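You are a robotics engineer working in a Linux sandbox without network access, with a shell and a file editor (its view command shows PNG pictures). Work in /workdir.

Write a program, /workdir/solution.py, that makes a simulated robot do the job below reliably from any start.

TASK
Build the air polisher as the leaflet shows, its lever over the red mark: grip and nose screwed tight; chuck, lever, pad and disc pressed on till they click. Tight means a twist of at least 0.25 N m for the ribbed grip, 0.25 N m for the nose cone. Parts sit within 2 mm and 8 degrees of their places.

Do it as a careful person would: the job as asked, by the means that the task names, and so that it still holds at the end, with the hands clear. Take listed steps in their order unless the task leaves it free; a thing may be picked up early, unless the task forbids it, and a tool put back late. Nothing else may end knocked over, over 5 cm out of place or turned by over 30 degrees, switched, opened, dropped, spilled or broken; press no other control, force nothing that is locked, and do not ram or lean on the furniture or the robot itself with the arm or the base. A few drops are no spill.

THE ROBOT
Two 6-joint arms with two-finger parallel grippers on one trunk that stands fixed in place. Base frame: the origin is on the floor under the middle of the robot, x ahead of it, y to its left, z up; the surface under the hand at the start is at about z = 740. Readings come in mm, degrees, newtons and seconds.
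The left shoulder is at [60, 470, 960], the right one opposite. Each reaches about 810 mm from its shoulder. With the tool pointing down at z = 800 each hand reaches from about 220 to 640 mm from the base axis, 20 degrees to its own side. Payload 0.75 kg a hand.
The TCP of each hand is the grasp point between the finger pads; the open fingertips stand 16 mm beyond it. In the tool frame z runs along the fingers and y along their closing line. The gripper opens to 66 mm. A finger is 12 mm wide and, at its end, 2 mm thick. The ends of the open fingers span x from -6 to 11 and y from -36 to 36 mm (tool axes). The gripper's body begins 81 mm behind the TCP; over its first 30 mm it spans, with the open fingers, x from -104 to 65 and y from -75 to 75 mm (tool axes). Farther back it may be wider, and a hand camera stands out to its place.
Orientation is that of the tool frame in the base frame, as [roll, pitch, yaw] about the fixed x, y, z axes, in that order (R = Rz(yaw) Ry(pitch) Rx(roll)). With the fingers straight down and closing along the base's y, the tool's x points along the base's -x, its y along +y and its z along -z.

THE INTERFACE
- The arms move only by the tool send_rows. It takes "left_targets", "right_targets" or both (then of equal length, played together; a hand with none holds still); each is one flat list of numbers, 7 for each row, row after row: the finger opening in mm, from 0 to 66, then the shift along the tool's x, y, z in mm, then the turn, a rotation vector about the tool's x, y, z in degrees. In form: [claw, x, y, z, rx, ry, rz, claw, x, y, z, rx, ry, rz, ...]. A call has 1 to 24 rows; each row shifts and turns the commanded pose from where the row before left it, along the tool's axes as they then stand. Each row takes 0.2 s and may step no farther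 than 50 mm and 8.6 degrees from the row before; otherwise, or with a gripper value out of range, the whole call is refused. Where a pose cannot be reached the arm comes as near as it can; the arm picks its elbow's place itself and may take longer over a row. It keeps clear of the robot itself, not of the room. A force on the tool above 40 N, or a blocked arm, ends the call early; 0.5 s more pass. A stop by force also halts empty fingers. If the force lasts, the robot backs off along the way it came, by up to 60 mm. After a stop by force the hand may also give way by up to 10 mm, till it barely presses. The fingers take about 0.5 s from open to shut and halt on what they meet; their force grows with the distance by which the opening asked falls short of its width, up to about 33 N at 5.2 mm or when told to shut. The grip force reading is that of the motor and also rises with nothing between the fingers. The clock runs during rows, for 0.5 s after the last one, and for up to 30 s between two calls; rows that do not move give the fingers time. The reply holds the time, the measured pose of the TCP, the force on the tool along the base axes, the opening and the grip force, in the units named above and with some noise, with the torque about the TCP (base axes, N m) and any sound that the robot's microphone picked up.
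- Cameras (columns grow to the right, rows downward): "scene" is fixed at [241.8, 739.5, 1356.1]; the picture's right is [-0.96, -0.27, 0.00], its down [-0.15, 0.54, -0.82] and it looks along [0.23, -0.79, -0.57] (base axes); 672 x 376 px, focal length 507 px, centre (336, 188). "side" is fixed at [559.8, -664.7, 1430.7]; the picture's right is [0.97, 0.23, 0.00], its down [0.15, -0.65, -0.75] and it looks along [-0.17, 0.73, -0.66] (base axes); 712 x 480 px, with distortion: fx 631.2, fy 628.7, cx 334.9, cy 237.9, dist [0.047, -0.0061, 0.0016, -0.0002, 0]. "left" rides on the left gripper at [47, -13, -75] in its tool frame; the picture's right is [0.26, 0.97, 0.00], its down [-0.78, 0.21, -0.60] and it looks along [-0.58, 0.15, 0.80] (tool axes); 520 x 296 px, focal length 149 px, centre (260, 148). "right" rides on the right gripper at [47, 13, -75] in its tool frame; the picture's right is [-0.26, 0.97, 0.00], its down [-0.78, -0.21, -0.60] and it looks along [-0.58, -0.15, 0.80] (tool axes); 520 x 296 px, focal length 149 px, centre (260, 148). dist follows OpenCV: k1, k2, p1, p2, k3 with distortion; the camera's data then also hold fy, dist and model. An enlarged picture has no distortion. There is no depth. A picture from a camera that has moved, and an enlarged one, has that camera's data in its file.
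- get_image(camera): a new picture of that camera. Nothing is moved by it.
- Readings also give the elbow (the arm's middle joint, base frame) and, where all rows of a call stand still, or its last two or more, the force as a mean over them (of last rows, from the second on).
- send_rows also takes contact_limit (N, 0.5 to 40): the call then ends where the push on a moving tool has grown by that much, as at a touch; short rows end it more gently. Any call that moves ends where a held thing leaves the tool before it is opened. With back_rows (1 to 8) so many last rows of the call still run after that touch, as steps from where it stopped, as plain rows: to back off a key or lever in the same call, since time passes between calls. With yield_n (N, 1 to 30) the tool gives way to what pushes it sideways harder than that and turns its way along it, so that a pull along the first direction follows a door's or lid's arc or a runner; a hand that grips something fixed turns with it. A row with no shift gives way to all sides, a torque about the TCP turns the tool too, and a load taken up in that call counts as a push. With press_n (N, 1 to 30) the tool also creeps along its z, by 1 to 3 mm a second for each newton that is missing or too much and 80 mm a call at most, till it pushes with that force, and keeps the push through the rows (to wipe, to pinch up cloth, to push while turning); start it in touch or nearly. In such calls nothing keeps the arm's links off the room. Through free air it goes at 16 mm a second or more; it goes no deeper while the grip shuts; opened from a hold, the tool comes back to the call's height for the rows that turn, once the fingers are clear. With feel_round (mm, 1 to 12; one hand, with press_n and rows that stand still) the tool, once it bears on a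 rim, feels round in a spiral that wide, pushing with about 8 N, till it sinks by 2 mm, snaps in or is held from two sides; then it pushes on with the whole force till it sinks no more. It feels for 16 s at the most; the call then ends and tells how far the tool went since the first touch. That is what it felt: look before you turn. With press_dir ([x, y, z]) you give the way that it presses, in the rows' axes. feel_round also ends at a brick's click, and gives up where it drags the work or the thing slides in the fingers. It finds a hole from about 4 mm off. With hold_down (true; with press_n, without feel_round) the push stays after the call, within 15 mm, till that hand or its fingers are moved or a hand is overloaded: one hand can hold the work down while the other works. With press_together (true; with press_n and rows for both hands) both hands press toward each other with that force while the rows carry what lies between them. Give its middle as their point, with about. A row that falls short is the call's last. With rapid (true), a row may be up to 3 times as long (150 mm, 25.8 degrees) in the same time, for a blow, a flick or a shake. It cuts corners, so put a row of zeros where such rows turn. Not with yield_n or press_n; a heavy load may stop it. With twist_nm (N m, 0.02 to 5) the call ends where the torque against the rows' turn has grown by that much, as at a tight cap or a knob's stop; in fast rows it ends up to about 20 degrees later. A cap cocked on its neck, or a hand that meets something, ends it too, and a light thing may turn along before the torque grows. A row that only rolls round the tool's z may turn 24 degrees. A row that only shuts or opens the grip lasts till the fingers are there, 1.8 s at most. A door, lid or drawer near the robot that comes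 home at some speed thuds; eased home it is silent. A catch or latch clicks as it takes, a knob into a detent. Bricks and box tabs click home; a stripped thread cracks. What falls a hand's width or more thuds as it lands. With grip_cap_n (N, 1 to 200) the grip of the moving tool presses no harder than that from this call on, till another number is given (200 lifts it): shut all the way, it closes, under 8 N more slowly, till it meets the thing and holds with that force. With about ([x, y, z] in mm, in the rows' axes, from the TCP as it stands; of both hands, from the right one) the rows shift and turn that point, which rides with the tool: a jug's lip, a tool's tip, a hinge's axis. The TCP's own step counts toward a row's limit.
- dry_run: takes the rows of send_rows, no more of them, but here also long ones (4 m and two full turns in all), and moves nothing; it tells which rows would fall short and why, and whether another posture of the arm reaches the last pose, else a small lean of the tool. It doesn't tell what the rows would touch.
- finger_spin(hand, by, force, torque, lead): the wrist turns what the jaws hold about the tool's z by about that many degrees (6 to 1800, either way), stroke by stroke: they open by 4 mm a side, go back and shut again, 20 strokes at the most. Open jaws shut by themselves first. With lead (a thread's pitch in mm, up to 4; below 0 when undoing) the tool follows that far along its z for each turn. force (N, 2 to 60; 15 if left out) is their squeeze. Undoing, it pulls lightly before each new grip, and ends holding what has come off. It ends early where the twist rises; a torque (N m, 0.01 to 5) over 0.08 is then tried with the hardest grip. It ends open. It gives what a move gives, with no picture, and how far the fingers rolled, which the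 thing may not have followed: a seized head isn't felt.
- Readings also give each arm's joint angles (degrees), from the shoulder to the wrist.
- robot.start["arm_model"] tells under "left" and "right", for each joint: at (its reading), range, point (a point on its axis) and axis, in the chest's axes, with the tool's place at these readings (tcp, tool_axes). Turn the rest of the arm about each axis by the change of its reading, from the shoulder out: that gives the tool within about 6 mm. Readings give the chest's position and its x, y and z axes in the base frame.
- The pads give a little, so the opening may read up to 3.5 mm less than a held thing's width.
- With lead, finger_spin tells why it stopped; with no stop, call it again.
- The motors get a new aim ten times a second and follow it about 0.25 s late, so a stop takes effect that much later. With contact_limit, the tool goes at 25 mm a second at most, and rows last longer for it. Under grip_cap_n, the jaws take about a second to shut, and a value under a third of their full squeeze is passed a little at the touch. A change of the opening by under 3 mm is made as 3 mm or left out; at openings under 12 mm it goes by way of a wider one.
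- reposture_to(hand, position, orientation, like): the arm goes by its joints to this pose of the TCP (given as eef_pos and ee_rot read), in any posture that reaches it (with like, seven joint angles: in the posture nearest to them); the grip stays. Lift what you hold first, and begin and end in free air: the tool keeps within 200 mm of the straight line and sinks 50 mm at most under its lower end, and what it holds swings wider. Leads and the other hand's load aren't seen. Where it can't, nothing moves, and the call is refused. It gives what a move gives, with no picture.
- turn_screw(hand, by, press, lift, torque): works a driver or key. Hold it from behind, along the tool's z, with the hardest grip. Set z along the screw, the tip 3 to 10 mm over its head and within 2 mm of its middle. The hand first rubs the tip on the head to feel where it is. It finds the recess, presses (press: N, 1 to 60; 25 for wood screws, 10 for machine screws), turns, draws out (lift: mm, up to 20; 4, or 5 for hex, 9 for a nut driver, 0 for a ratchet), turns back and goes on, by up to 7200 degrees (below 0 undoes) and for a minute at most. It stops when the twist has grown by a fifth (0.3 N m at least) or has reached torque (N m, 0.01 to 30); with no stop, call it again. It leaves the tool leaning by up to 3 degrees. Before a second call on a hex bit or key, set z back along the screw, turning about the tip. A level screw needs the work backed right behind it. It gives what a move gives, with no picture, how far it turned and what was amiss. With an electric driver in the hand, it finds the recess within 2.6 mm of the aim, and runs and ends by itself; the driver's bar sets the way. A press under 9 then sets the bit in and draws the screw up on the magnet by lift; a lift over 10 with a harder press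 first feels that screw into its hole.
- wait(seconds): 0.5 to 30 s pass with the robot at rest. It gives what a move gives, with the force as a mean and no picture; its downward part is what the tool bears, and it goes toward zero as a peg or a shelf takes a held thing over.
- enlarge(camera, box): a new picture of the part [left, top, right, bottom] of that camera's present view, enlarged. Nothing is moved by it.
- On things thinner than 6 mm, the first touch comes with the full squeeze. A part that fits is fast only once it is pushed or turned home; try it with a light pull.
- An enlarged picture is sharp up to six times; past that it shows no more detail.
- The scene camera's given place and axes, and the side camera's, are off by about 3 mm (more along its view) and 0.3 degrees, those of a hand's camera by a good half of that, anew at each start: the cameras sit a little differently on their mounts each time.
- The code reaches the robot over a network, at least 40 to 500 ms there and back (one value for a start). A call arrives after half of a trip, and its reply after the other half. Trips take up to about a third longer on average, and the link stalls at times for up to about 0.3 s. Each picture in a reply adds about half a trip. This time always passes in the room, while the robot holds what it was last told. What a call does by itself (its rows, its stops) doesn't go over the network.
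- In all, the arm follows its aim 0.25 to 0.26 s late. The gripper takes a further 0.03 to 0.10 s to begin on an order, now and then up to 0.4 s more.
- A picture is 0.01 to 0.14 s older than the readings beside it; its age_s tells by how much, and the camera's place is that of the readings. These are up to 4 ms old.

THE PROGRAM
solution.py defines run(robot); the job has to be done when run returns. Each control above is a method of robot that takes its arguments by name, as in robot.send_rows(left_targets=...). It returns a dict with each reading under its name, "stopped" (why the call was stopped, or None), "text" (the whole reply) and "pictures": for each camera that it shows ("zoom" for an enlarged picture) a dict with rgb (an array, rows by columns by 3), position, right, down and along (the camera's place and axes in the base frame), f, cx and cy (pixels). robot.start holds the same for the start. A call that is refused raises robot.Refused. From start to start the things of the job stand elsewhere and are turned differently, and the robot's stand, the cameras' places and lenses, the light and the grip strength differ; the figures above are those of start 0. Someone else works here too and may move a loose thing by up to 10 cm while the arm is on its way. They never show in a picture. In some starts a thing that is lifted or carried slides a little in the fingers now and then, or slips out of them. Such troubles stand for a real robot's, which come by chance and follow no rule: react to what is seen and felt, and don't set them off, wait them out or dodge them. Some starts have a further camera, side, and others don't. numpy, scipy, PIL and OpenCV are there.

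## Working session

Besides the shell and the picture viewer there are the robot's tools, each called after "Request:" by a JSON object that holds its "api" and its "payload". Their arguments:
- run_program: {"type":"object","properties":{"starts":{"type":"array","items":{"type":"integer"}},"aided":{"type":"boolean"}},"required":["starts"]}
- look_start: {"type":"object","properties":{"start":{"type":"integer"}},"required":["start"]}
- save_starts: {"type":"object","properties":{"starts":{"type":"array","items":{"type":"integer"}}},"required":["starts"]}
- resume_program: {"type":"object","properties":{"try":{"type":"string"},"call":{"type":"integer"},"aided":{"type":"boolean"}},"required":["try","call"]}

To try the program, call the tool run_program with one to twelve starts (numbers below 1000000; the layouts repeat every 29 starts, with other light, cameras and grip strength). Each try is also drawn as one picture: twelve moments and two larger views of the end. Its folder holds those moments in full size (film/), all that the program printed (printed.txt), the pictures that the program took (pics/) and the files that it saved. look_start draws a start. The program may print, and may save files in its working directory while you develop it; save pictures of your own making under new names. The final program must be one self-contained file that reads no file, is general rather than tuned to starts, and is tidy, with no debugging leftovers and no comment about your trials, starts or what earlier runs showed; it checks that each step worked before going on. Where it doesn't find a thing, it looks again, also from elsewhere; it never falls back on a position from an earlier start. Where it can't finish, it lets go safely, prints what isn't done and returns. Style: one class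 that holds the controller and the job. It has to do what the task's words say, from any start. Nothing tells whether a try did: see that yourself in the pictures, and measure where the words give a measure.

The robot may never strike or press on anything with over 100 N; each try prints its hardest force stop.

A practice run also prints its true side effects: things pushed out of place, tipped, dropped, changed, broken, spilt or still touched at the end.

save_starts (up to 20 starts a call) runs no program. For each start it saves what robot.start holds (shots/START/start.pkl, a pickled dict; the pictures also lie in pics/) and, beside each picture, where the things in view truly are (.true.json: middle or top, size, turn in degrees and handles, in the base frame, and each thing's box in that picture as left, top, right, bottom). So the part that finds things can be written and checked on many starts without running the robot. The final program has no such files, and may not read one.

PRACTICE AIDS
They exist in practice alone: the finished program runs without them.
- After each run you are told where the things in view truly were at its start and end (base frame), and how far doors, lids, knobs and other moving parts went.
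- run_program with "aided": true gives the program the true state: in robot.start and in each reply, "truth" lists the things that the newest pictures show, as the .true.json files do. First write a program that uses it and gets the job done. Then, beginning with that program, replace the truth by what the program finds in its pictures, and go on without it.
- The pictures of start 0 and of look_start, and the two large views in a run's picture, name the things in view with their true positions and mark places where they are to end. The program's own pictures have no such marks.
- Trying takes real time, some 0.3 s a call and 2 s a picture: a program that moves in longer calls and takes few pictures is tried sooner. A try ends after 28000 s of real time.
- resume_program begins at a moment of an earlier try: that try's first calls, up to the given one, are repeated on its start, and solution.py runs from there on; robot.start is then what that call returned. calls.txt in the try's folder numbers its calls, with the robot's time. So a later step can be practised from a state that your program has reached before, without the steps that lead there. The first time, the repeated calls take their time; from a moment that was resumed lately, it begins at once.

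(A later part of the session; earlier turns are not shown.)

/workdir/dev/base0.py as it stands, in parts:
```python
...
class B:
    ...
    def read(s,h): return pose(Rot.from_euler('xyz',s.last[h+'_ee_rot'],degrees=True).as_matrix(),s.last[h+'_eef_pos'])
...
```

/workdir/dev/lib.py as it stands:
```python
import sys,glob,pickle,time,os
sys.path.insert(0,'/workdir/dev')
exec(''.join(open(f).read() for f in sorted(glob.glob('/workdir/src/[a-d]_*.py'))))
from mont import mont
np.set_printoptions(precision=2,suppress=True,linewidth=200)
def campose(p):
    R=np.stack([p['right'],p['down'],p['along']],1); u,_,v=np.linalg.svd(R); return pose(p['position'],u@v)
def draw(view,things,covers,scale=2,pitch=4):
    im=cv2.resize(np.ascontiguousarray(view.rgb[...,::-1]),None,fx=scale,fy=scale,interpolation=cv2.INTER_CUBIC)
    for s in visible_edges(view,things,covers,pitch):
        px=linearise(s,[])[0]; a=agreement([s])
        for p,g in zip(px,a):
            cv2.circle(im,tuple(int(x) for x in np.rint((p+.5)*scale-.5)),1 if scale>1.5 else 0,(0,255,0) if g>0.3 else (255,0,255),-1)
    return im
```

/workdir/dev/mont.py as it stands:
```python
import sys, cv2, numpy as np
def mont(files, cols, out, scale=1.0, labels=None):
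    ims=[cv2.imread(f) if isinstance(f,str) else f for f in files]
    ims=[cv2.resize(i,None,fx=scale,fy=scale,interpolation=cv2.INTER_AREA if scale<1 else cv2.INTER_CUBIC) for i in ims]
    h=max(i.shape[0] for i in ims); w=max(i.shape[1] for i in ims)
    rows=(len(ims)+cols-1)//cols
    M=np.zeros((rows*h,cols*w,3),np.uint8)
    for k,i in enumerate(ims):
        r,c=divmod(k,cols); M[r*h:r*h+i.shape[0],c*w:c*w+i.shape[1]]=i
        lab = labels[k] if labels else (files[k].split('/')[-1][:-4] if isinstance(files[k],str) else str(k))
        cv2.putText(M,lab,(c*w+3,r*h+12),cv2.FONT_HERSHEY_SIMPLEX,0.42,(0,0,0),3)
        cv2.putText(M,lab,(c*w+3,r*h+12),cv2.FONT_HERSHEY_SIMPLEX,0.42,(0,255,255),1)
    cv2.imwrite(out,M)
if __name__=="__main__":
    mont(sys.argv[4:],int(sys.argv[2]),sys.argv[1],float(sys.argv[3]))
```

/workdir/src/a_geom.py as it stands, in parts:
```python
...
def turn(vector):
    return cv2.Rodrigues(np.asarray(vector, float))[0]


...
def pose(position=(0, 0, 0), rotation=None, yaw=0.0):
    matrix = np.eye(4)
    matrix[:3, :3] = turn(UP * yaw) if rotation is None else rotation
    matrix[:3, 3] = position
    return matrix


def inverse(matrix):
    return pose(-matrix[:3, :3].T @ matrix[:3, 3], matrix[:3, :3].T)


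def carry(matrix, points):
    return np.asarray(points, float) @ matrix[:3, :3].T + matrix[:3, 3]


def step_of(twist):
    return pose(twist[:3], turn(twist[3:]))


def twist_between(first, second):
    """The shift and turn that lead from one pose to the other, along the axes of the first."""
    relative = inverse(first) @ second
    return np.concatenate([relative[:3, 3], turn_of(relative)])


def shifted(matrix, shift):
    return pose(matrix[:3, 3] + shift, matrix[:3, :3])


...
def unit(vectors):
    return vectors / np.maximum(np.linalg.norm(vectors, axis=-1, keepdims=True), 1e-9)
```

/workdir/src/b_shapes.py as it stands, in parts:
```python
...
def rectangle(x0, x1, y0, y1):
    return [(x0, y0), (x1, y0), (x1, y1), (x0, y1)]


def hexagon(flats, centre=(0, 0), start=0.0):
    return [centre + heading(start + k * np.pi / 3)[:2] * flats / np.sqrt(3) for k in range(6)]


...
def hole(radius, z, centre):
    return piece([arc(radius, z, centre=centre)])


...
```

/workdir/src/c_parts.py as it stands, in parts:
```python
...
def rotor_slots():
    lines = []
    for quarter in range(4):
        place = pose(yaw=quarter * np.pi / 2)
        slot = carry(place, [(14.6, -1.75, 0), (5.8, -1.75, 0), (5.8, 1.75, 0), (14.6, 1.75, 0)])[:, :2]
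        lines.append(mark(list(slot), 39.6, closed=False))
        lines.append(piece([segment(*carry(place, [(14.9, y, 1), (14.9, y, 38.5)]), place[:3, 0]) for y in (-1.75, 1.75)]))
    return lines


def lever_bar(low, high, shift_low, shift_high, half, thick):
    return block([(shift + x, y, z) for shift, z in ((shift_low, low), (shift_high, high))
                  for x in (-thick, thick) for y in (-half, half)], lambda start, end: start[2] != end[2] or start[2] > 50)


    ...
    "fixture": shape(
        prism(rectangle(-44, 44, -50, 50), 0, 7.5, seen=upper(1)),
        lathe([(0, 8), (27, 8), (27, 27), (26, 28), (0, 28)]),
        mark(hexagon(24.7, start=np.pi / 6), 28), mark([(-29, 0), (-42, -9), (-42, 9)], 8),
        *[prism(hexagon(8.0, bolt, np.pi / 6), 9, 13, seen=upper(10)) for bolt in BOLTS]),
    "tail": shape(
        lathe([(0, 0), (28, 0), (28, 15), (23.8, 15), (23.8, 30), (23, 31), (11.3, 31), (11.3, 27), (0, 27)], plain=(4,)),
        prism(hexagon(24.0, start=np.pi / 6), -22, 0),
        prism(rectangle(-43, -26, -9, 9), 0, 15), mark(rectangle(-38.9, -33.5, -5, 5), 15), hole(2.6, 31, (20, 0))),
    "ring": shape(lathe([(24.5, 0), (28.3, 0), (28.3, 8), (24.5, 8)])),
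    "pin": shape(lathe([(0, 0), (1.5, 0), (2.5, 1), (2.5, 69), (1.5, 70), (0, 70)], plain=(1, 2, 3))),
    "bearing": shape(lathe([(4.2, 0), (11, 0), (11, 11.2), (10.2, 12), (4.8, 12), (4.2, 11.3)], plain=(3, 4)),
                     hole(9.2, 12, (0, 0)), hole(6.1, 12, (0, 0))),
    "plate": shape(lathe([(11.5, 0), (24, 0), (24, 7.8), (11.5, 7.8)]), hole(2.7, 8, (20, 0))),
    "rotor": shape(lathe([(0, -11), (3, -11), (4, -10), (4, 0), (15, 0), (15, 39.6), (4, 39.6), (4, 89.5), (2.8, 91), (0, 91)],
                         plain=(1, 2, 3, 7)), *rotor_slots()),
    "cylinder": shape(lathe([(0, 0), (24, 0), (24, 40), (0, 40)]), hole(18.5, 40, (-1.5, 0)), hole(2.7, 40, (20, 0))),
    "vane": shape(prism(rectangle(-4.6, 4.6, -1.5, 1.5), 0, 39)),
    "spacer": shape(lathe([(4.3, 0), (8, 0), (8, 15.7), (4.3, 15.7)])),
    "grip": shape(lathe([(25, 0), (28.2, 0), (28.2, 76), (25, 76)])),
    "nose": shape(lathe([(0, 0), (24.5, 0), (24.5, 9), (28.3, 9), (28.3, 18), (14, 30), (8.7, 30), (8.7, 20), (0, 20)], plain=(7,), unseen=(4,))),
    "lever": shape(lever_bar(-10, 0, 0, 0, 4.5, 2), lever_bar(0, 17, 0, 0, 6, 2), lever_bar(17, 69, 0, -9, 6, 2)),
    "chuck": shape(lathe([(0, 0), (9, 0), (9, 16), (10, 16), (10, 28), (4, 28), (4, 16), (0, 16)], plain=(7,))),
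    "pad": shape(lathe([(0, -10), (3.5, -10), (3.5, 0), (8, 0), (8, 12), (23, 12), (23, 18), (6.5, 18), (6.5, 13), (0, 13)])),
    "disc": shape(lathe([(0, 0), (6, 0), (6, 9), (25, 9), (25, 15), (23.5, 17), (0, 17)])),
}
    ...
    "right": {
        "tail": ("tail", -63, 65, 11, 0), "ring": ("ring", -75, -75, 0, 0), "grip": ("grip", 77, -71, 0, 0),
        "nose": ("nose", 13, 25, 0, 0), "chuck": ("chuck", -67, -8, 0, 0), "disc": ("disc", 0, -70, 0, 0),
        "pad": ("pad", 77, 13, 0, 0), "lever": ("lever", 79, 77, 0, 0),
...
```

View /workdir/dev/m1.png

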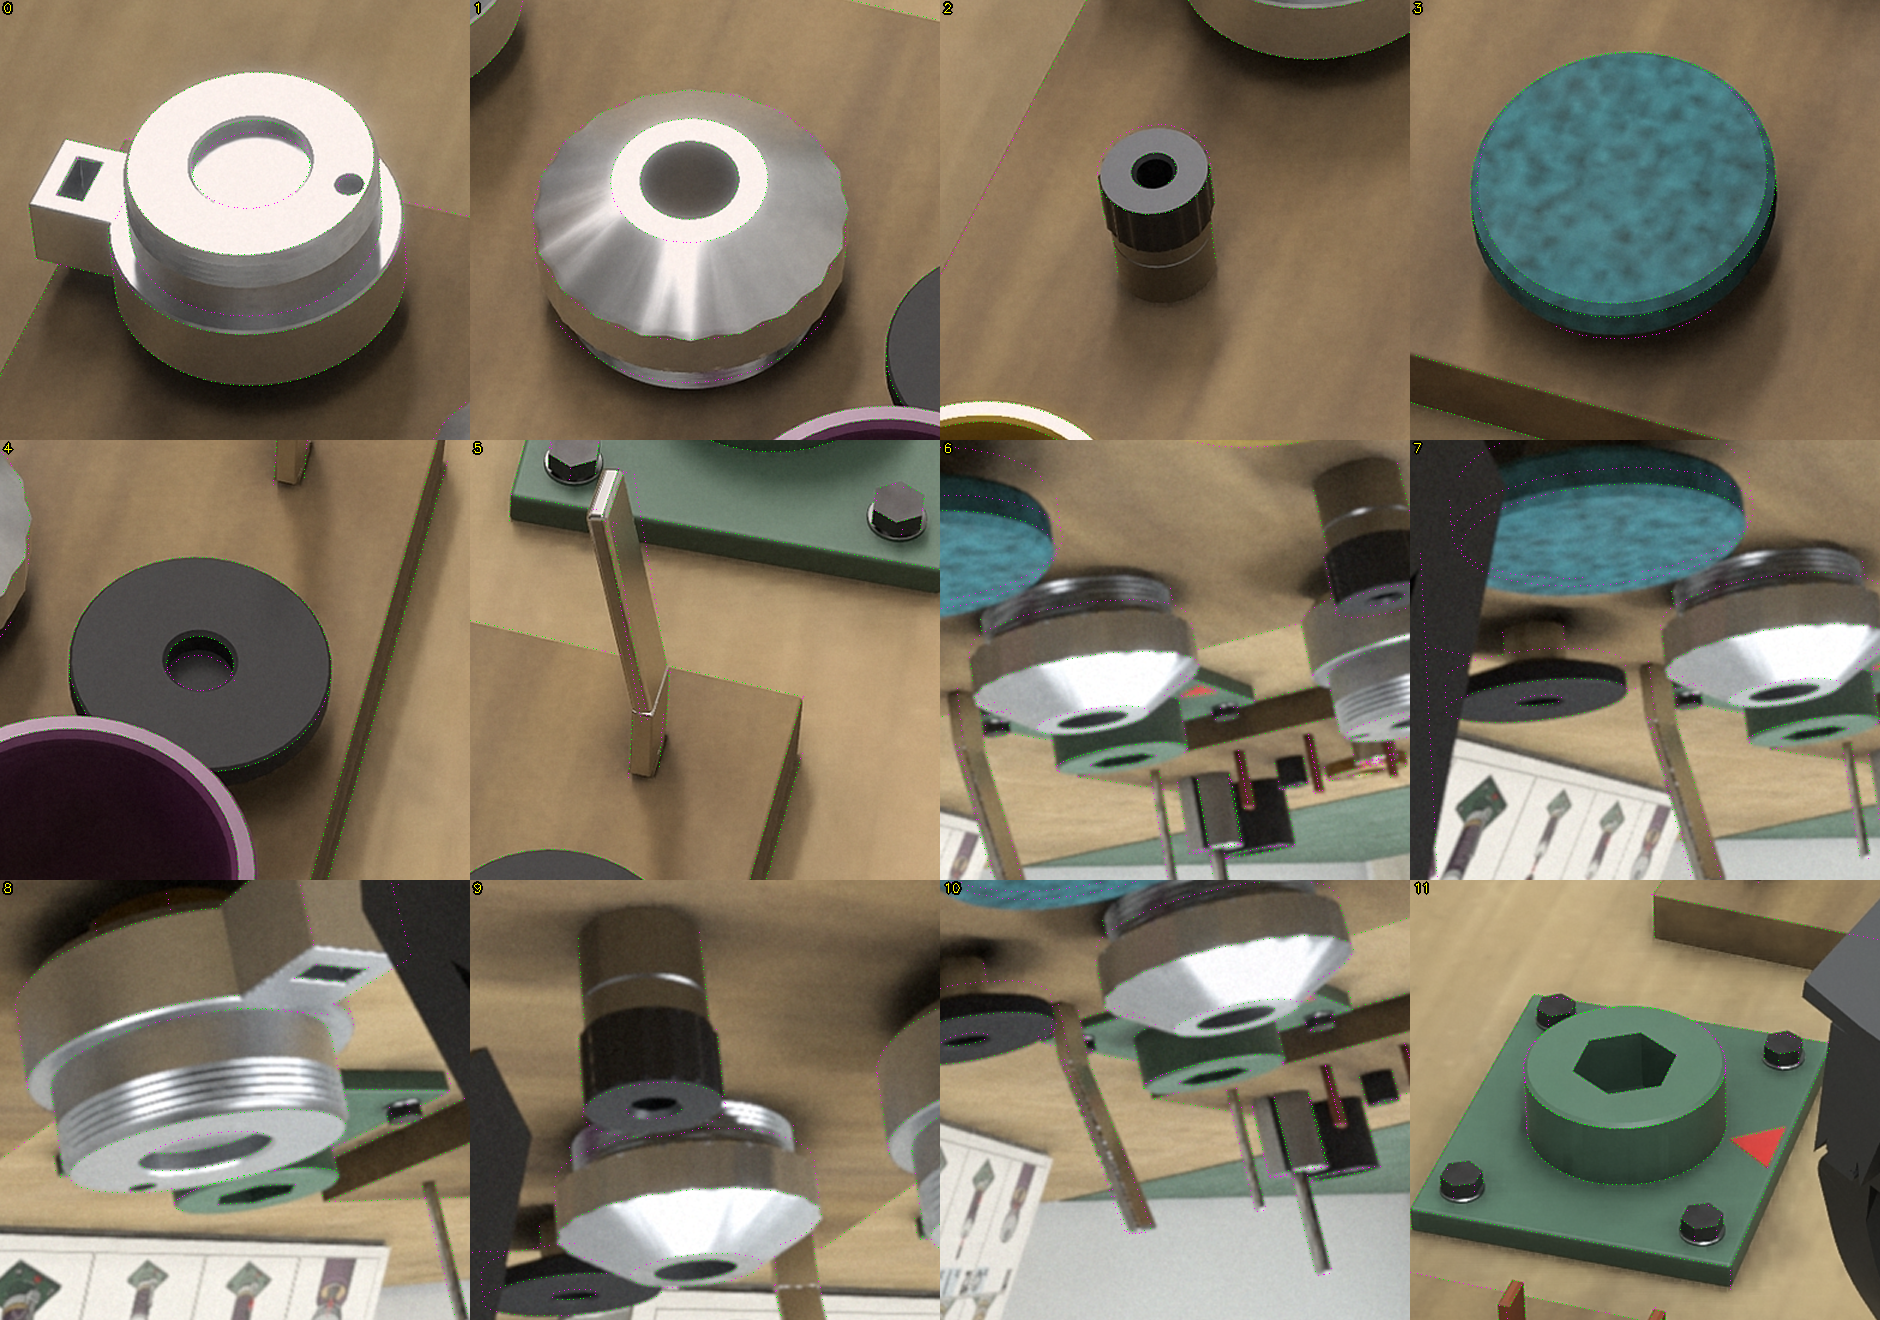

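```bash
cd /workdir; python3 - <<'EOF'
s=open('src/c_parts.py').read()
s=s.replace('(23.8, 15), (23.8, 30), (23, 31), (11.3, 31), (11.3, 27), (0, 27)], plain=(4,))','(23.9, 15), (23.9, 30.2), (23.1, 31.2), (11.2, 31), (11.2, 27.2), (0, 27.2)], plain=(3, 4))')
s=s.replace('rectangle(-38.9, -33.5, -5, 5), 15), hole(2.6, 31','rectangle(-38.5, -33.5, -5, 5), 15), hole(2.5, 31.1').replace('rectangle(-43, -26, -9, 9), 0, 15)','rectangle(-42.8, -26, -8.9, 8.9), 0, 14.9)')
s=s.replace('(0, 0), (28, 0), (28, 15)','(0, 0), (27.9, 0), (27.9, 14.8)')
s=s.replace('(24.5, 9), (28.3, 9), (28.3, 18), (14, 30)','(24.5, 9), (28.2, 9), (28.2, 21), (14, 30.2)').replace('(8.7, 30)','(8.7, 30.2)')
s=s.replace('(8, 12), (23, 12), (23, 18), (6.5, 18), (6.5, 13), (0, 13)','(8, 14), (23, 14), (23, 19.8), (6, 19.8), (6, 13), (0, 13)')
s=s.replace('(25, 9), (25, 15), (23.5, 17), (0, 17)','(25.3, 9), (25.3, 16.3), (24, 18.2), (0, 18.2)')
s=s.replace('(25, 0), (28.2, 0), (28.2, 76), (25, 76)','(25.2, 0), (28.2, 0), (28.1, 76), (25.4, 76.1)')
s=s.replace('(11.5, 0), (24, 0), (24, 7.8), (11.5, 7.8)','(11.5, 0), (23.9, 0), (23.9, 7.7), (11.5, 7.6)').replace('hole(6.1, 12','hole(6.3, 12')
s=s.replace('(0, 0), (24, 0), (24, 40), (0, 40)','(0, 0), (23.9, 0), (23.9, 40), (0, 40)')
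s=s.replace('(-1.75','(-1.8').replace(' 1.75',' 1.8').replace(' -1.75',' -1.8').replace('39.6, closed','40, closed').replace('(15, 0), (15, 39.6), (4, 39.6)','(14.9, 0), (14.9, 39.6), (4, 40)')
s=s.replace('-67, -8, 0','-67, -6, 0').replace('"disc", 0, -70','"disc", 0, -69').replace('"tail", -63, 65','"tail", -62.7, 65')
s=s.replace('(24.5, 0), (28.3, 0), (28.3, 8), (24.5, 8)','(24.5, 0), (28.2, 0), (28.2, 8), (24.5, 7.8)')
s=s.replace('lever_bar(0, 17, 0, 0, 6, 2), lever_bar(17, 69, 0, -9, 6, 2)','lever_bar(0, 17, 0, 0, 6.5, 2), lever_bar(17, 69.5, 0, -8.6, 6.5, 2)')
s=s.replace('(27, 27), (26, 28), (0, 28)])','(27, 27.1), (26, 28), (0, 28)], plain=(3,))').replace('0, 7.5, seen','0, 7.7, seen').replace('hexagon(24.7','hexagon(24.6')
open('src/c_parts.py','w').write(s)
EOF
cd dev; python3 bundle.py 1,.7,.5,.4,.3,.3 tail,nose,chuck,pad,disc,lever,grip,ring,vane; cat > armfit.py <<'EOF'
from lib import *
from scipy.optimize import least_squares
st,_=pickle.load(open('../runs/005_start0/log.pkl','rb')); D=pickle.load(open('armdata.pkl','rb'))
def rd(r,h): return pose(r[h+'_eef_pos'],Rotation.from_euler('xyz',r[h+'_ee_rot'],degrees=True).as_matrix())
J=[0,1,3,4,5,6]
for h in ('left','right'):
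    m=st['arm_model'][h]; q0=np.array(m['at'])[J]*DEG; P=np.array(m['point'])[J]+(0,0,960); A=unit(np.array(m['axis'])[J])
    T0=pose(np.array(m['tcp'])+(0,0,960),np.array(m['tool_axes']).T)
    def fk(q):
        T=np.eye(4); ax=[];pt=[]
        for a,p,d in zip(A,P,q-q0):
            ax.append(T[:3,:3]@a); pt.append(carry(T,p)); R=turn(a*d); T=T@pose(p-R@p,R)
        return T@T0,np.array(ax),np.array(pt)
    d=[x for x in D if x[0]==h]
    M=np.mean([twist_between(rd(x[1],h),x[2]) for x in d],0); print(h,'mount',M[:3],np.std([twist_between(rd(x[1],h),x[2]) for x in d],0)); M=step_of(M)
    Q=[];E=[]
    for x in d:
        q=np.array(x[1][h+'_joint angles'])[J]*DEG; T=x[2]@inverse(M)
        e=twist_between(fk(q)[0],T)
        q=least_squares(lambda q:twist_between(fk(q)[0],T)*[1,1,1,200,200,200],q).x; Q.append(q); E.append(e)
    print('fk err',np.mean(E,0),np.std(E,0))
    def tau(q):
        T,ax,pt=fk(q); ms=[(1,(pt[1]+pt[2])/2,.8),(2,(pt[2]+pt[4])/2,.7),(5,carry(T,(-15,0,-110)),.9)]
        return np.array([sum(m*9.81e-3*np.cross(c-pt[j],-UP)@ax[j] for k,c,m in ms if k>=j) for j in range(6)])
    TA=[tau(q) for q in Q]
    for use in ('o','om','omc','omcb'):
        def res(x,raw=False):
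            r=[]
            for q,t,xx in zip(Q,TA,d):
                T=fk(q+x[:6]*DEG+(x[9:15]*t*DEG if 'c' in use else 0))[0]@M
                if 'm' in use: T=T@pose(x[6:9])
                if 'b' in use: T=shifted(T,x[15:18])
                r.append(twist_between(T@inverse(M),xx[3]@inverse(M))*[1,1,1,57.3,57.3,57.3])
            r=np.array(r)
            return r if raw else np.concatenate([(r*[1,1,1,2,2,2]).ravel(),x/np.r_[[3]*6,[1.5]*3,[1]*6,[2]*3]])
        s=least_squares(res,np.zeros(18),loss='soft_l1'); r=res(s.x,True); print(use,s.x,'\n   rms',np.sqrt((r**2).mean(0)))
    for q,t,xx in list(zip(Q,TA,d))[::2]:
        qq=least_squares(lambda q:twist_between(fk(q)[0]@M@pose(s.x[6:9]),xx[3])*[1,1,1,200,200,200],q).x
        print((q/DEG).round(),((qq-q)/DEG),t)
EOF
python3 armfit.py
```

```text
tail : r27.89 z0.45[0.4]; r27.62 z15.89[0.3]; r23.03 z31.71[0.4]; r10.97 z31.12[0.3]; r11.14 z27.77[0.3]; L(-34.4,9.0,-0.4)[0.0]; L(-34.4,-8.6,-0.6)[0.4]; L(-43.0,-0.0,0.3)[0.3]; L(-42.8,-8.9,7.5)[0.2]; L(-34.4,-8.5,14.8)[0.3]; L(-42.8,8.8,7.5)[0.0]; L(-42.5,-0.0,15.7)[0.4]; L(-23.9,-0.0,16.0)[0.1]; L(-34.4,9.0,15.4)[0.2]; L(-36.0,-4.9,15.4)[0.3]; L(-33.4,0.0,15.1)[0.5]; L(-36.0,5.6,14.7)[0.3]; L(-38.6,0.0,15.6)[0.5]; r2.40 z31.57@20[0.4]; flank z0 r27.87[0.2]; flank z15 r23.98[0.3]
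ring : r28.07 z0.12[0.5]; r28.10 z8.20[0.3]; r25.22 z8.16[0.4]; flank z0 r28.01[0.2]
vane : L(-5.0,-1.5,19.5)[0.1]; L(0.0,-1.7,38.8)[0.5]; L(4.5,-1.7,19.5)[0.7]; L(4.6,0.0,38.8)[0.5]; L(-4.9,0.0,38.8)[0.3]; L(-4.9,1.3,19.5)[0.6]; L(0.0,1.5,38.4)[0.4]
grip : r28.04 z76.71[0.5]; r25.50 z76.85[0.5]; flank z0 r28.30[0.3]
nose : r27.90 z8.94[0.1]; r28.20 z21.63[0.4]; r14.00 z30.82[0.4]; r8.73 z30.72[0.7]; flank z9 r28.20[0.2]
lever : L(2.4,-4.8,8.5)[0.2]; L(-2.8,-7.0,8.5)[0.2]; L(2.0,6.1,8.5)[0.0]; L(-2.7,6.0,8.5)[0.3]; L(-3.4,-6.6,43.2)[0.2]; L(-5.6,-6.9,43.2)[0.3]; L(-8.6,-6.6,69.5)[0.0]; L(-10.0,-0.0,69.8)[0.4]; L(-5.6,6.6,43.2)[0.4]; L(-7.0,0.0,69.7)[0.1]; L(-8.6,6.8,69.4)[0.1]; L(-1.3,6.7,43.2)[0.1]
chuck : r9.75 z27.92[0.2]; r3.94 z28.00[0.3]; flank z0 r8.85[0.3]
pad : r22.90 z14.48[0.1]; r23.00 z20.21[0.6]; r5.81 z19.84[0.4]; r6.01 z13.03[0.1]; flank z0 r7.73[0.1]; flank z14 r22.92[0.5]
disc : r25.39 z11.41[0.1]; r25.27 z16.78[0.2]; r24.11 z18.74[0.2]; flank z9 r25.46[0.1]
fixture [494.47  -0.3  740.  ] 0.04 | left board [457.42 185.22 756.  ] -1.74 | right board [ 406.33 -188.25  756.  ] -3.63 | tail [-62.63  65.09  11.  ] 0.12 | ring [-74.74 -74.56   0.  ] -0.0 | grip [ 77.4  -70.73   0.  ] -0.0 | nose [13.4  25.16  0.  ] -0.0 | chuck [-66.55  -6.08   0.  ] -0.0 | disc [  0.79 -69.28  -0.  ] -0.0 | pad [77.49 13.33 -0.  ] 0.0 | lever [80.07 77.79 -0.  ] 0.01 | left mount [ 47.45 -12.67 -76.31] [0.18 0.33 0.17 0.   0.   0.  ]
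fk err [-0.01 -0.02  0.12  0.    0.   -0.  ] [0.26 0.36 0.24 0.   0.   0.  ]
o [ 0.22 -1.04  1.29 -0.   -1.55  3.16  0.    0.    0.    0.    0.    0.    0.    0.    0.    0.    0.    0.  ] 
   rms [1.   1.07 0.65 0.18 0.11 0.05]
om [ 0.28 -0.54  0.74 -0.12 -1.38  3.3   0.7  -0.04 -2.6   0.    0.    0.    0.    0.    0.    0.    0.    0.  ] 
   rms [0.43 0.6  0.36 0.12 0.18 0.04]
omc [ 0.26 -1.14  0.72 -0.13 -1.26  3.29  0.7  -1.3  -1.7   0.    0.06  0.02 -0.15  0.05 -0.    0.    0.    0.  ] 
   rms [0.33 0.57 0.21 0.11 0.1  0.03]
omcb [ 0.05 -0.51  0.48 -0.06 -1.24  3.05  0.74 -0.37 -1.73  0.    0.03 -0.08 -0.17  0.2   0.   -3.32  0.16  0.23] 
   rms [0.18 0.27 0.21 0.09 0.09 0.03]
[ 34.   3. 138.   0.  12.  -0.] [ 0.69 -0.85  0.97 -2.61 -1.53  6.11] [ 0.    4.26  2.76 -0.    0.47  0.  ]
[ 20.   8. 131.  31.  31. -75.] [ 0.35 -0.96  0.95 -0.11 -1.45  3.45] [ 0.    4.62  2.66 -0.2   0.11  0.  ]
[ 36.  15. 107. -10.  48.  48.] [ 0.32 -0.7   0.71 -0.24 -1.06  3.4 ] [0.   6.01 3.32 0.16 0.21 0.  ]
[ 25.  18. 107.   1.  30.  -1.] [ 0.16 -0.78  0.95 -0.1  -1.4   3.17] [ 0.    6.4   3.51 -0.01  0.46  0.  ]
[ 15.  24.  99.  20.  46. -57.] [ 0.06 -0.71  0.97  0.24 -1.47  2.78] [ 0.    6.81  3.38 -0.24  0.2   0.  ]
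[ 50.  16. 114. -12.  40.  51.] [ 0.54 -0.66  0.74 -0.48 -1.18  3.85] [0.   5.79 3.01 0.15 0.19 0.  ]
[ 35.  16. 109.   1.  29.  -1.] [ 0.35 -0.76  0.83 -0.42 -1.29  3.65] [ 0.    6.21  3.47 -0.01  0.46  0.  ]
[ 25.  22. 101.  20.  46. -58.] [ 0.12 -0.79  0.98  0.2  -1.44  2.88] [ 0.    6.62  3.34 -0.24  0.19  0.  ]
[38. 33. 79. -8. 59. 43.] [ 0.29 -0.73  1.04 -0.21 -1.48  3.38] [0.   7.8  3.65 0.17 0.21 0.  ]
[ 48.  15. 120.   2.  20.  -2.] [ 0.53 -0.72  0.86 -1.01 -1.45  4.38] [ 0.    5.71  3.07 -0.01  0.46  0.  ]
[ 37.  20. 113.  25.  37. -65.] [ 0.29 -0.71  0.89  0.22 -1.49  2.99] [ 0.    6.06  2.96 -0.21  0.15  0.  ]
[51. 55. 45. -8. 71. 41.] [ 0.35 -0.7   1.1  -0.2  -1.43  3.51] [0.   9.33 3.85 0.18 0.22 0.  ]
right mount [ 46.67  13.   -76.42] [0.26 0.18 0.23 0.   0.   0.  ]
fk err [-0.13  0.13 -0.02 -0.   -0.   -0.  ] [0.35 0.29 0.3  0.   0.   0.  ]
o [ 0.54  1.08 -1.4  -3.06  2.25 -0.89  0.    0.    0.    0.    0.    0.    0.    0.    0.    0.    0.    0.  ] 
   rms [1.16 1.58 0.81 0.28 0.35 0.17]
om [ 0.72  0.67 -0.94 -3.15  2.08 -0.64 -1.26  0.59  2.41  0.    0.    0.    0.    0.    0.    0.    0.    0.  ] 
   rms [0.7  1.1  0.69 0.27 0.3  0.16]
omc [ 0.71  1.06 -0.91 -3.12  2.15 -0.68 -1.22  0.72  2.   -0.   -0.05 -0.05 -0.19 -0.03 -0.    0.    0.    0.  ] 
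   rms [0.7  1.04 0.53 0.29 0.32 0.14]
omcb [ 0.92  0.36 -0.46 -3.14  1.98 -0.45 -0.93  0.67  0.55  0.   -0.02  0.06 -0.13 -0.1  -0.    4.69  1.37 -1.24] 
   rms [0.53 0.59 0.51 0.32 0.29 0.13]
[ 51.  11. 125.   0.  18.  -0.] [ 0.41  1.01 -1.1  -2.93  2.05 -1.06] [ 0.    5.27  3.01 -0.    0.47  0.  ]
[ 63.  15. 118. -26.  35.  67.] [ 0.37  1.06 -1.14 -3.13  2.01 -1.09] [0.   5.6  2.93 0.21 0.16 0.  ]
[ 29.   4. 135.  16.  33. -57.] [ 1.55  0.79 -0.7  -4.48  1.07  1.59] [ 0.    4.19  2.66 -0.14  0.17  0.  ]
[ 41.  15. 120.   1.  19.  -0.] [ 0.73  1.01 -1.31 -3.73  2.29 -0.14] [ 0.    5.71  3.05 -0.    0.46  0.  ]
[ 51.  19. 113. -24.  36.  64.] [ 0.64  1.03 -1.17 -3.47  2.   -0.45] [0.   6.04 2.98 0.21 0.17 0.  ]
[ 20.  17. 104.  11.  50. -48.] [ 1.    0.94 -1.32 -3.45  2.1  -0.06] [ 0.    6.23  3.36 -0.17  0.2   0.  ]
[ 45.   4. 137.  -1.  13.   1.] [ 0.23  1.35 -1.49 -2.13  2.2  -2.22] [0.   4.35 2.76 0.   0.46 0.  ]
[ 59.   8. 130. -30.  32.  74.] [ 0.26  1.09 -1.38 -2.87  2.27 -1.55] [ 0.    4.69  2.68  0.2   0.11 -0.  ]
[ 24.  12. 122.  14.  37. -53.] [ 0.94  0.8  -0.71 -3.19  1.25 -0.16] [ 0.    5.26  2.87 -0.15  0.18  0.  ]
[ 35.  17. 107.   0.  30.   0.] [ 0.97  0.89 -0.98 -3.93  1.75  0.2 ] [0.   6.37 3.49 0.   0.46 0.  ]
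[ 45.  23.  99. -19.  46.  57.] [ 1.01  0.99 -1.1  -3.92  2.    0.09] [ 0.    6.74  3.37  0.24  0.2  -0.  ]
[ 34.  34.  76.   9.  60. -44.] [ 0.85  1.32 -2.02 -3.39  2.74 -0.34] [ 0.    7.94  3.67 -0.18  0.21  0.  ]
[  64.   10.  145. -109.   20.  140.] [-0.06  0.91 -1.08 -3.56  1.65 -1.06] [ 0.    4.17  2.01  0.13 -0.43  0.  ]
[   5.   14.  139.   83.   30. -131.] [ 1.15  0.76 -1.36 -3.81  1.74  0.46] [ 0.    4.53  1.98 -0.21 -0.38  0.  ]
```

```bash
cd /workdir; ls -la . src dev runs; cat src/a_geom.py src/b_shapes.py
```

```text
.:
total 36
drwxr-xr-x  8 agent agent 4096 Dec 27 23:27 .
drwxr-xr-x 22 root  root  4096 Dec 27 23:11 ..
drwxr-xr-x  2 agent agent 4096 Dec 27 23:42 dev
drwxr-xr-x  2 agent agent 4096 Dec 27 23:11 pics
drwxr-xr-x  7 agent agent 4096 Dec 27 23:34 runs
drwxr-xr-x 22 agent agent 4096 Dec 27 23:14 shots
-rw-r--r--  1 agent agent 3624 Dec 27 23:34 solution.py
drwxr-xr-x  2 agent agent 4096 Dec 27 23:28 src
drwxr-xr-x  3 agent agent 4096 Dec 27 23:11 start0

dev:
total 9044
drwxr-xr-x 2 agent agent    4096 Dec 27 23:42 .
drwxr-xr-x 8 agent agent    4096 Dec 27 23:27 ..
-rw-r--r-- 1 agent agent  132395 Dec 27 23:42 armdata.pkl
-rw-r--r-- 1 agent agent    2309 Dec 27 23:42 armfit.py
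-rw-r--r-- 1 agent agent    2262 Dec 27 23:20 base0.py
-rw-r--r-- 1 agent agent    5908 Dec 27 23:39 bundle.py
-rw-r--r-- 1 agent agent    8602 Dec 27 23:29 cams.pkl
-rw-r--r-- 1 agent agent   11146 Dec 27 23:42 cams2.pkl
-rw-r--r-- 1 agent agent    1375 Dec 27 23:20 e1.py
-rw-r--r-- 1 agent agent    1362 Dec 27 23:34 e2.py
-rw-r--r-- 1 agent agent    1979 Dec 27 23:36 fing.py
-rw-r--r-- 1 agent agent    1099 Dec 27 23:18 fx.py
-rw-r--r-- 1 agent agent    1594 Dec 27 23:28 lay.py
-rw-r--r-- 1 agent agent 3420436 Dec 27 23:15 leaf.png
-rw-r--r-- 1 agent agent     873 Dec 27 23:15 leaf.py
-rw-r--r-- 1 agent agent     797 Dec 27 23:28 lib.py
-rw-r--r-- 1 agent agent 3234668 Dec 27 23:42 m1.png
-rw-r--r-- 1 agent agent 2364167 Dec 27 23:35 m2.png
-rw-r--r-- 1 agent agent    2505 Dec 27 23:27 meas.py
-rw-r--r-- 1 agent agent     911 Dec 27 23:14 mont.py
-rw-r--r-- 1 agent agent    1536 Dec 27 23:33 prof.py
-rw-r--r-- 1 agent agent    1515 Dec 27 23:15 tr.py
-rw-r--r-- 1 agent agent     479 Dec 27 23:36 v1.py

runs:
total 28
drwxr-xr-x 7 agent agent 4096 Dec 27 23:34 .
drwxr-xr-x 8 agent agent 4096 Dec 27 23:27 ..
drwxr-xr-x 4 agent agent 4096 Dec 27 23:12 001_start0
drwxr-xr-x 4 agent agent 4096 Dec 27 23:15 003_start0
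drwxr-xr-x 4 agent agent 4096 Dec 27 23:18 004_start0
drwxr-xr-x 4 agent agent 4096 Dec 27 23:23 005_start0
drwxr-xr-x 4 agent agent 4096 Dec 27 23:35 006_start0

src:
total 40
drwxr-xr-x 2 agent agent  4096 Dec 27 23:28 .
drwxr-xr-x 8 agent agent  4096 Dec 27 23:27 ..
-rw-r--r-- 1 agent agent  2540 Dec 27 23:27 a_geom.py
-rw-r--r-- 1 agent agent  6231 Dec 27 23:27 b_shapes.py
-rw-r--r-- 1 agent agent  4197 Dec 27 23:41 c_parts.py
-rw-r--r-- 1 agent agent 11211 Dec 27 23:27 d_sight.py
"""Builds the air polisher with two soft arms.

Every part has an edge model. The models are fitted to the camera pictures, which gives the true
places of hands and parts; the arms are then steered by those places, not by their own readings.
Units are mm, N and radians, unless a name or a comment says degrees.
"""
from types import SimpleNamespace

import cv2
import numpy as np
from scipy.spatial import ConvexHull
from scipy.spatial.transform import Rotation

DEG = np.pi / 180
UP = np.array([0.0, 0.0, 1.0])


# ---------------------------------------------------------------- poses

def turn(vector):
    return cv2.Rodrigues(np.asarray(vector, float))[0]


def turn_of(matrix):
    return Rotation.from_matrix(matrix[:3, :3]).as_rotvec()


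def pose(position=(0, 0, 0), rotation=None, yaw=0.0):
    matrix = np.eye(4)
    matrix[:3, :3] = turn(UP * yaw) if rotation is None else rotation
    matrix[:3, 3] = position
    return matrix


def inverse(matrix):
    return pose(-matrix[:3, :3].T @ matrix[:3, 3], matrix[:3, :3].T)


def carry(matrix, points):
    return np.asarray(points, float) @ matrix[:3, :3].T + matrix[:3, 3]


def step_of(twist):
    return pose(twist[:3], turn(twist[3:]))


def twist_between(first, second):
    """The shift and turn that lead from one pose to the other, along the axes of the first."""
    relative = inverse(first) @ second
    return np.concatenate([relative[:3, 3], turn_of(relative)])


def shifted(matrix, shift):
    return pose(matrix[:3, 3] + shift, matrix[:3, :3])


def yaw_of(matrix):
    return np.arctan2(matrix[1, 0] - matrix[0, 1], matrix[0, 0] + matrix[1, 1])


def tilt_of(matrix):
    return np.arccos(np.clip(matrix[2, 2], -1, 1))


def wrap(angle, period=2 * np.pi):
    return (angle + period / 2) % period - period / 2


def heading(angle):
    return np.array([np.cos(angle), np.sin(angle), 0.0])


def leaning(azimuth, lean):
    """Tool axes with a level closing line and the fingers leaning out toward the azimuth."""
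    along = heading(azimuth) * np.sin(lean) - UP * np.cos(lean)
    closing = heading(azimuth + np.pi / 2)
    return np.stack([np.cross(closing, along), closing, along], axis=1)


def spread(shift, angle):
    """A pose covariance from standard deviations in mm and degrees (one or three of each)."""
    sigma = np.concatenate([np.broadcast_to(shift, 3), np.broadcast_to(angle, 3) * DEG])
    return np.diag(np.maximum(sigma, 1e-5) ** 2)


def unit(vectors):
    return vectors / np.maximum(np.linalg.norm(vectors, axis=-1, keepdims=True), 1e-9)


# ---------------------------------------------------------------- shapes

SPACING = 0.6


def piece(curves=(), flanks=(), bands=(), hulls=()):
    """Curves and flanks are looked for in pictures; bands and hulls hide what lies behind them."""
    return SimpleNamespace(curves=list(curves), flanks=list(flanks), bands=list(bands), hulls=list(hulls))


def arc(radius, z, outward=(0, 1), centre=(0, 0)):
    angle = np.linspace(0, 2 * np.pi, int(2 * np.pi * radius / SPACING), endpoint=False)
    radial = np.stack([np.cos(angle), np.sin(angle), 0 * angle], axis=1)
    return radial * radius + (*centre, z), np.cross(UP, radial), radial * outward[0] + UP * outward[1]


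def segment(start, end, outward):
    start, end = np.asarray(start, float), np.asarray(end, float)
    count = max(2, int(np.linalg.norm(end - start) / SPACING))
    points = start + np.outer((np.arange(count) + 0.5) / count, end - start)
    return points, np.tile(unit(end - start), (count, 1)), np.tile(unit(np.asarray(outward, float)), (count, 1))


def lathe(profile, plain=(), unseen=()):
    """A turned body from its (radius, z) corners, counter-clockwise.

    Corners listed in plain show no edge, and neither do the outlines that begin at those in unseen.
    """
    corners = np.array(profile, float)
    ahead = np.roll(corners, -1, axis=0)
    normals = unit((ahead - corners)[:, ::-1] * (1, -1))
    made = piece()
    for index, (corner, following) in enumerate(zip(corners, ahead)):
        if corner[0] > 0 and index not in plain:
            made.curves.append(arc(*corner, outward=unit(normals[index] + normals[index - 1])))
        if corner[0] > 0 or following[0] > 0:
            made.bands.append((*corner, *following))
        if normals[index, 0] > 0.5 and following[1] - corner[1] > 2 and index not in unseen:
            made.flanks.append((*corner, *following))
    return made


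def block(corners, seen=lambda start, end: True):
    """A convex body from its corners; seen picks the edges that show."""
    hull = ConvexHull(np.array(corners, float))
    made = piece(hulls=[np.unique(hull.equations.round(6), axis=0)])
    for face, neighbours in enumerate(hull.neighbors):
        for slot, other in enumerate(neighbours):
            normals = hull.equations[[face, other], :3]
            start, end = hull.points[np.delete(hull.simplices[face], slot)]
            if other > face and normals[0] @ normals[1] < 0.9 and seen(start, end):
                made.curves.append(segment(start, end, normals.sum(axis=0)))
    return made


def prism(outline, low, high, **options):
    return block([(x, y, z) for x, y in outline for z in (low, high)], **options)


def rectangle(x0, x1, y0, y1):
    return [(x0, y0), (x1, y0), (x1, y1), (x0, y1)]


def hexagon(flats, centre=(0, 0), start=0.0):
    return [centre + heading(start + k * np.pi / 3)[:2] * flats / np.sqrt(3) for k in range(6)]


def mark(outline, z, closed=True):
    """Lines drawn on a face that looks up."""
    pairs = list(zip(outline, [*outline[1:], outline[0]]))[:None if closed else -1]
    return piece([segment((*start, z), (*end, z), UP) for start, end in pairs])


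def hole(radius, z, centre):
    return piece([arc(radius, z, centre=centre)])


def shape(*pieces):
    curves = [curve for each in pieces for curve in each.curves]
    columns = [np.concatenate([np.zeros((0, 3))] + [curve[k] for curve in curves]) for k in range(3)]
    return SimpleNamespace(
        points=columns[0], tangents=columns[1], outward=columns[2],
        labels=np.repeat(np.arange(len(curves)), [len(curve[0]) for curve in curves]), curves=len(curves),
        flanks=[flank for each in pieces for flank in each.flanks],
        bands=np.array([band for each in pieces for band in each.bands]).reshape(-1, 4),
        hulls=[hull for each in pieces for hull in each.hulls])


def outline_of(form, eye):
    """Points, tangents, outward directions and curve numbers of all edges, for an eye in the shape's frame."""
    found = [(form.points, form.tangents, form.outward, form.labels)]
    for index, (r0, z0, r1, z1) in enumerate(form.flanks):
        slope = (r1 - r0) / (z1 - z0)
        cosine = (r0 + slope * (eye[2] - z0)) / max(np.hypot(*eye[:2]), 1e-6)
        for side in (-1, 1) if abs(cosine) < 1 else ():
            radial = heading(np.arctan2(eye[1], eye[0]) + side * np.arccos(cosine))
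            line = segment(radial * r0 + UP * z0, radial * r1 + UP * z1, radial - UP * slope)
            found.append((*line, np.full(len(line[0]), form.curves + index)))
    return [np.concatenate(column) for column in zip(*found)]


def hides(form, points, eye):
    """Whether the shape lies between each point and the eye (all in the shape's frame)."""
    rays = eye - points
    hidden = np.zeros(len(points), bool)
    with np.errstate(all="ignore"):
        for planes in form.hulls:
            rate = rays @ planes[:, :3].T
            reach = -(points @ planes[:, :3].T + planes[:, 3]) / rate
            enter = np.where(rate < 0, reach, 0).max(axis=1)
            hidden |= np.maximum(enter, 0) < np.minimum(np.where(rate >= 0, reach, 1).min(axis=1), 1)
        if len(form.bands):
            flat = (rays[:, :2] ** 2).sum(axis=1)
            lead = (rays[:, :2] * points[:, :2]).sum(axis=1)
            square = (points[:, :2] ** 2).sum(axis=1)
            near = np.flatnonzero(square - lead ** 2 / flat < form.bands[:, 0].max() ** 2)
            flat, lead, square, z, climb = (each[near, None] for each in (flat, lead, square, points[:, 2], rays[:, 2]))
            r0, z0, r1, z1 = form.bands.T
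            slope = (r1 - r0) / np.where(z1 == z0, 1, z1 - z0)
            radius = r0 + slope * (z - z0)
            a, b, c = flat - (slope * climb) ** 2, lead - radius * slope * climb, square - radius ** 2
            t = (z0 - z) / climb
            span = np.sqrt(square + 2 * t * lead + t * t * flat)
            hit = (z1 == z0) & (t > 0) & (t < 1) & ((span - r0) * (span - r1) <= 0)
            for sign in (-1, 1):
                t = (-b + sign * np.sqrt(b * b - a * c)) / a
                hit |= (z1 != z0) & (t > 0) & (t < 1) & ((z + t * climb - z0) * (z + t * climb - z1) <= 0)
            hidden[near] |= hit.any(axis=1)
    return hidden
```

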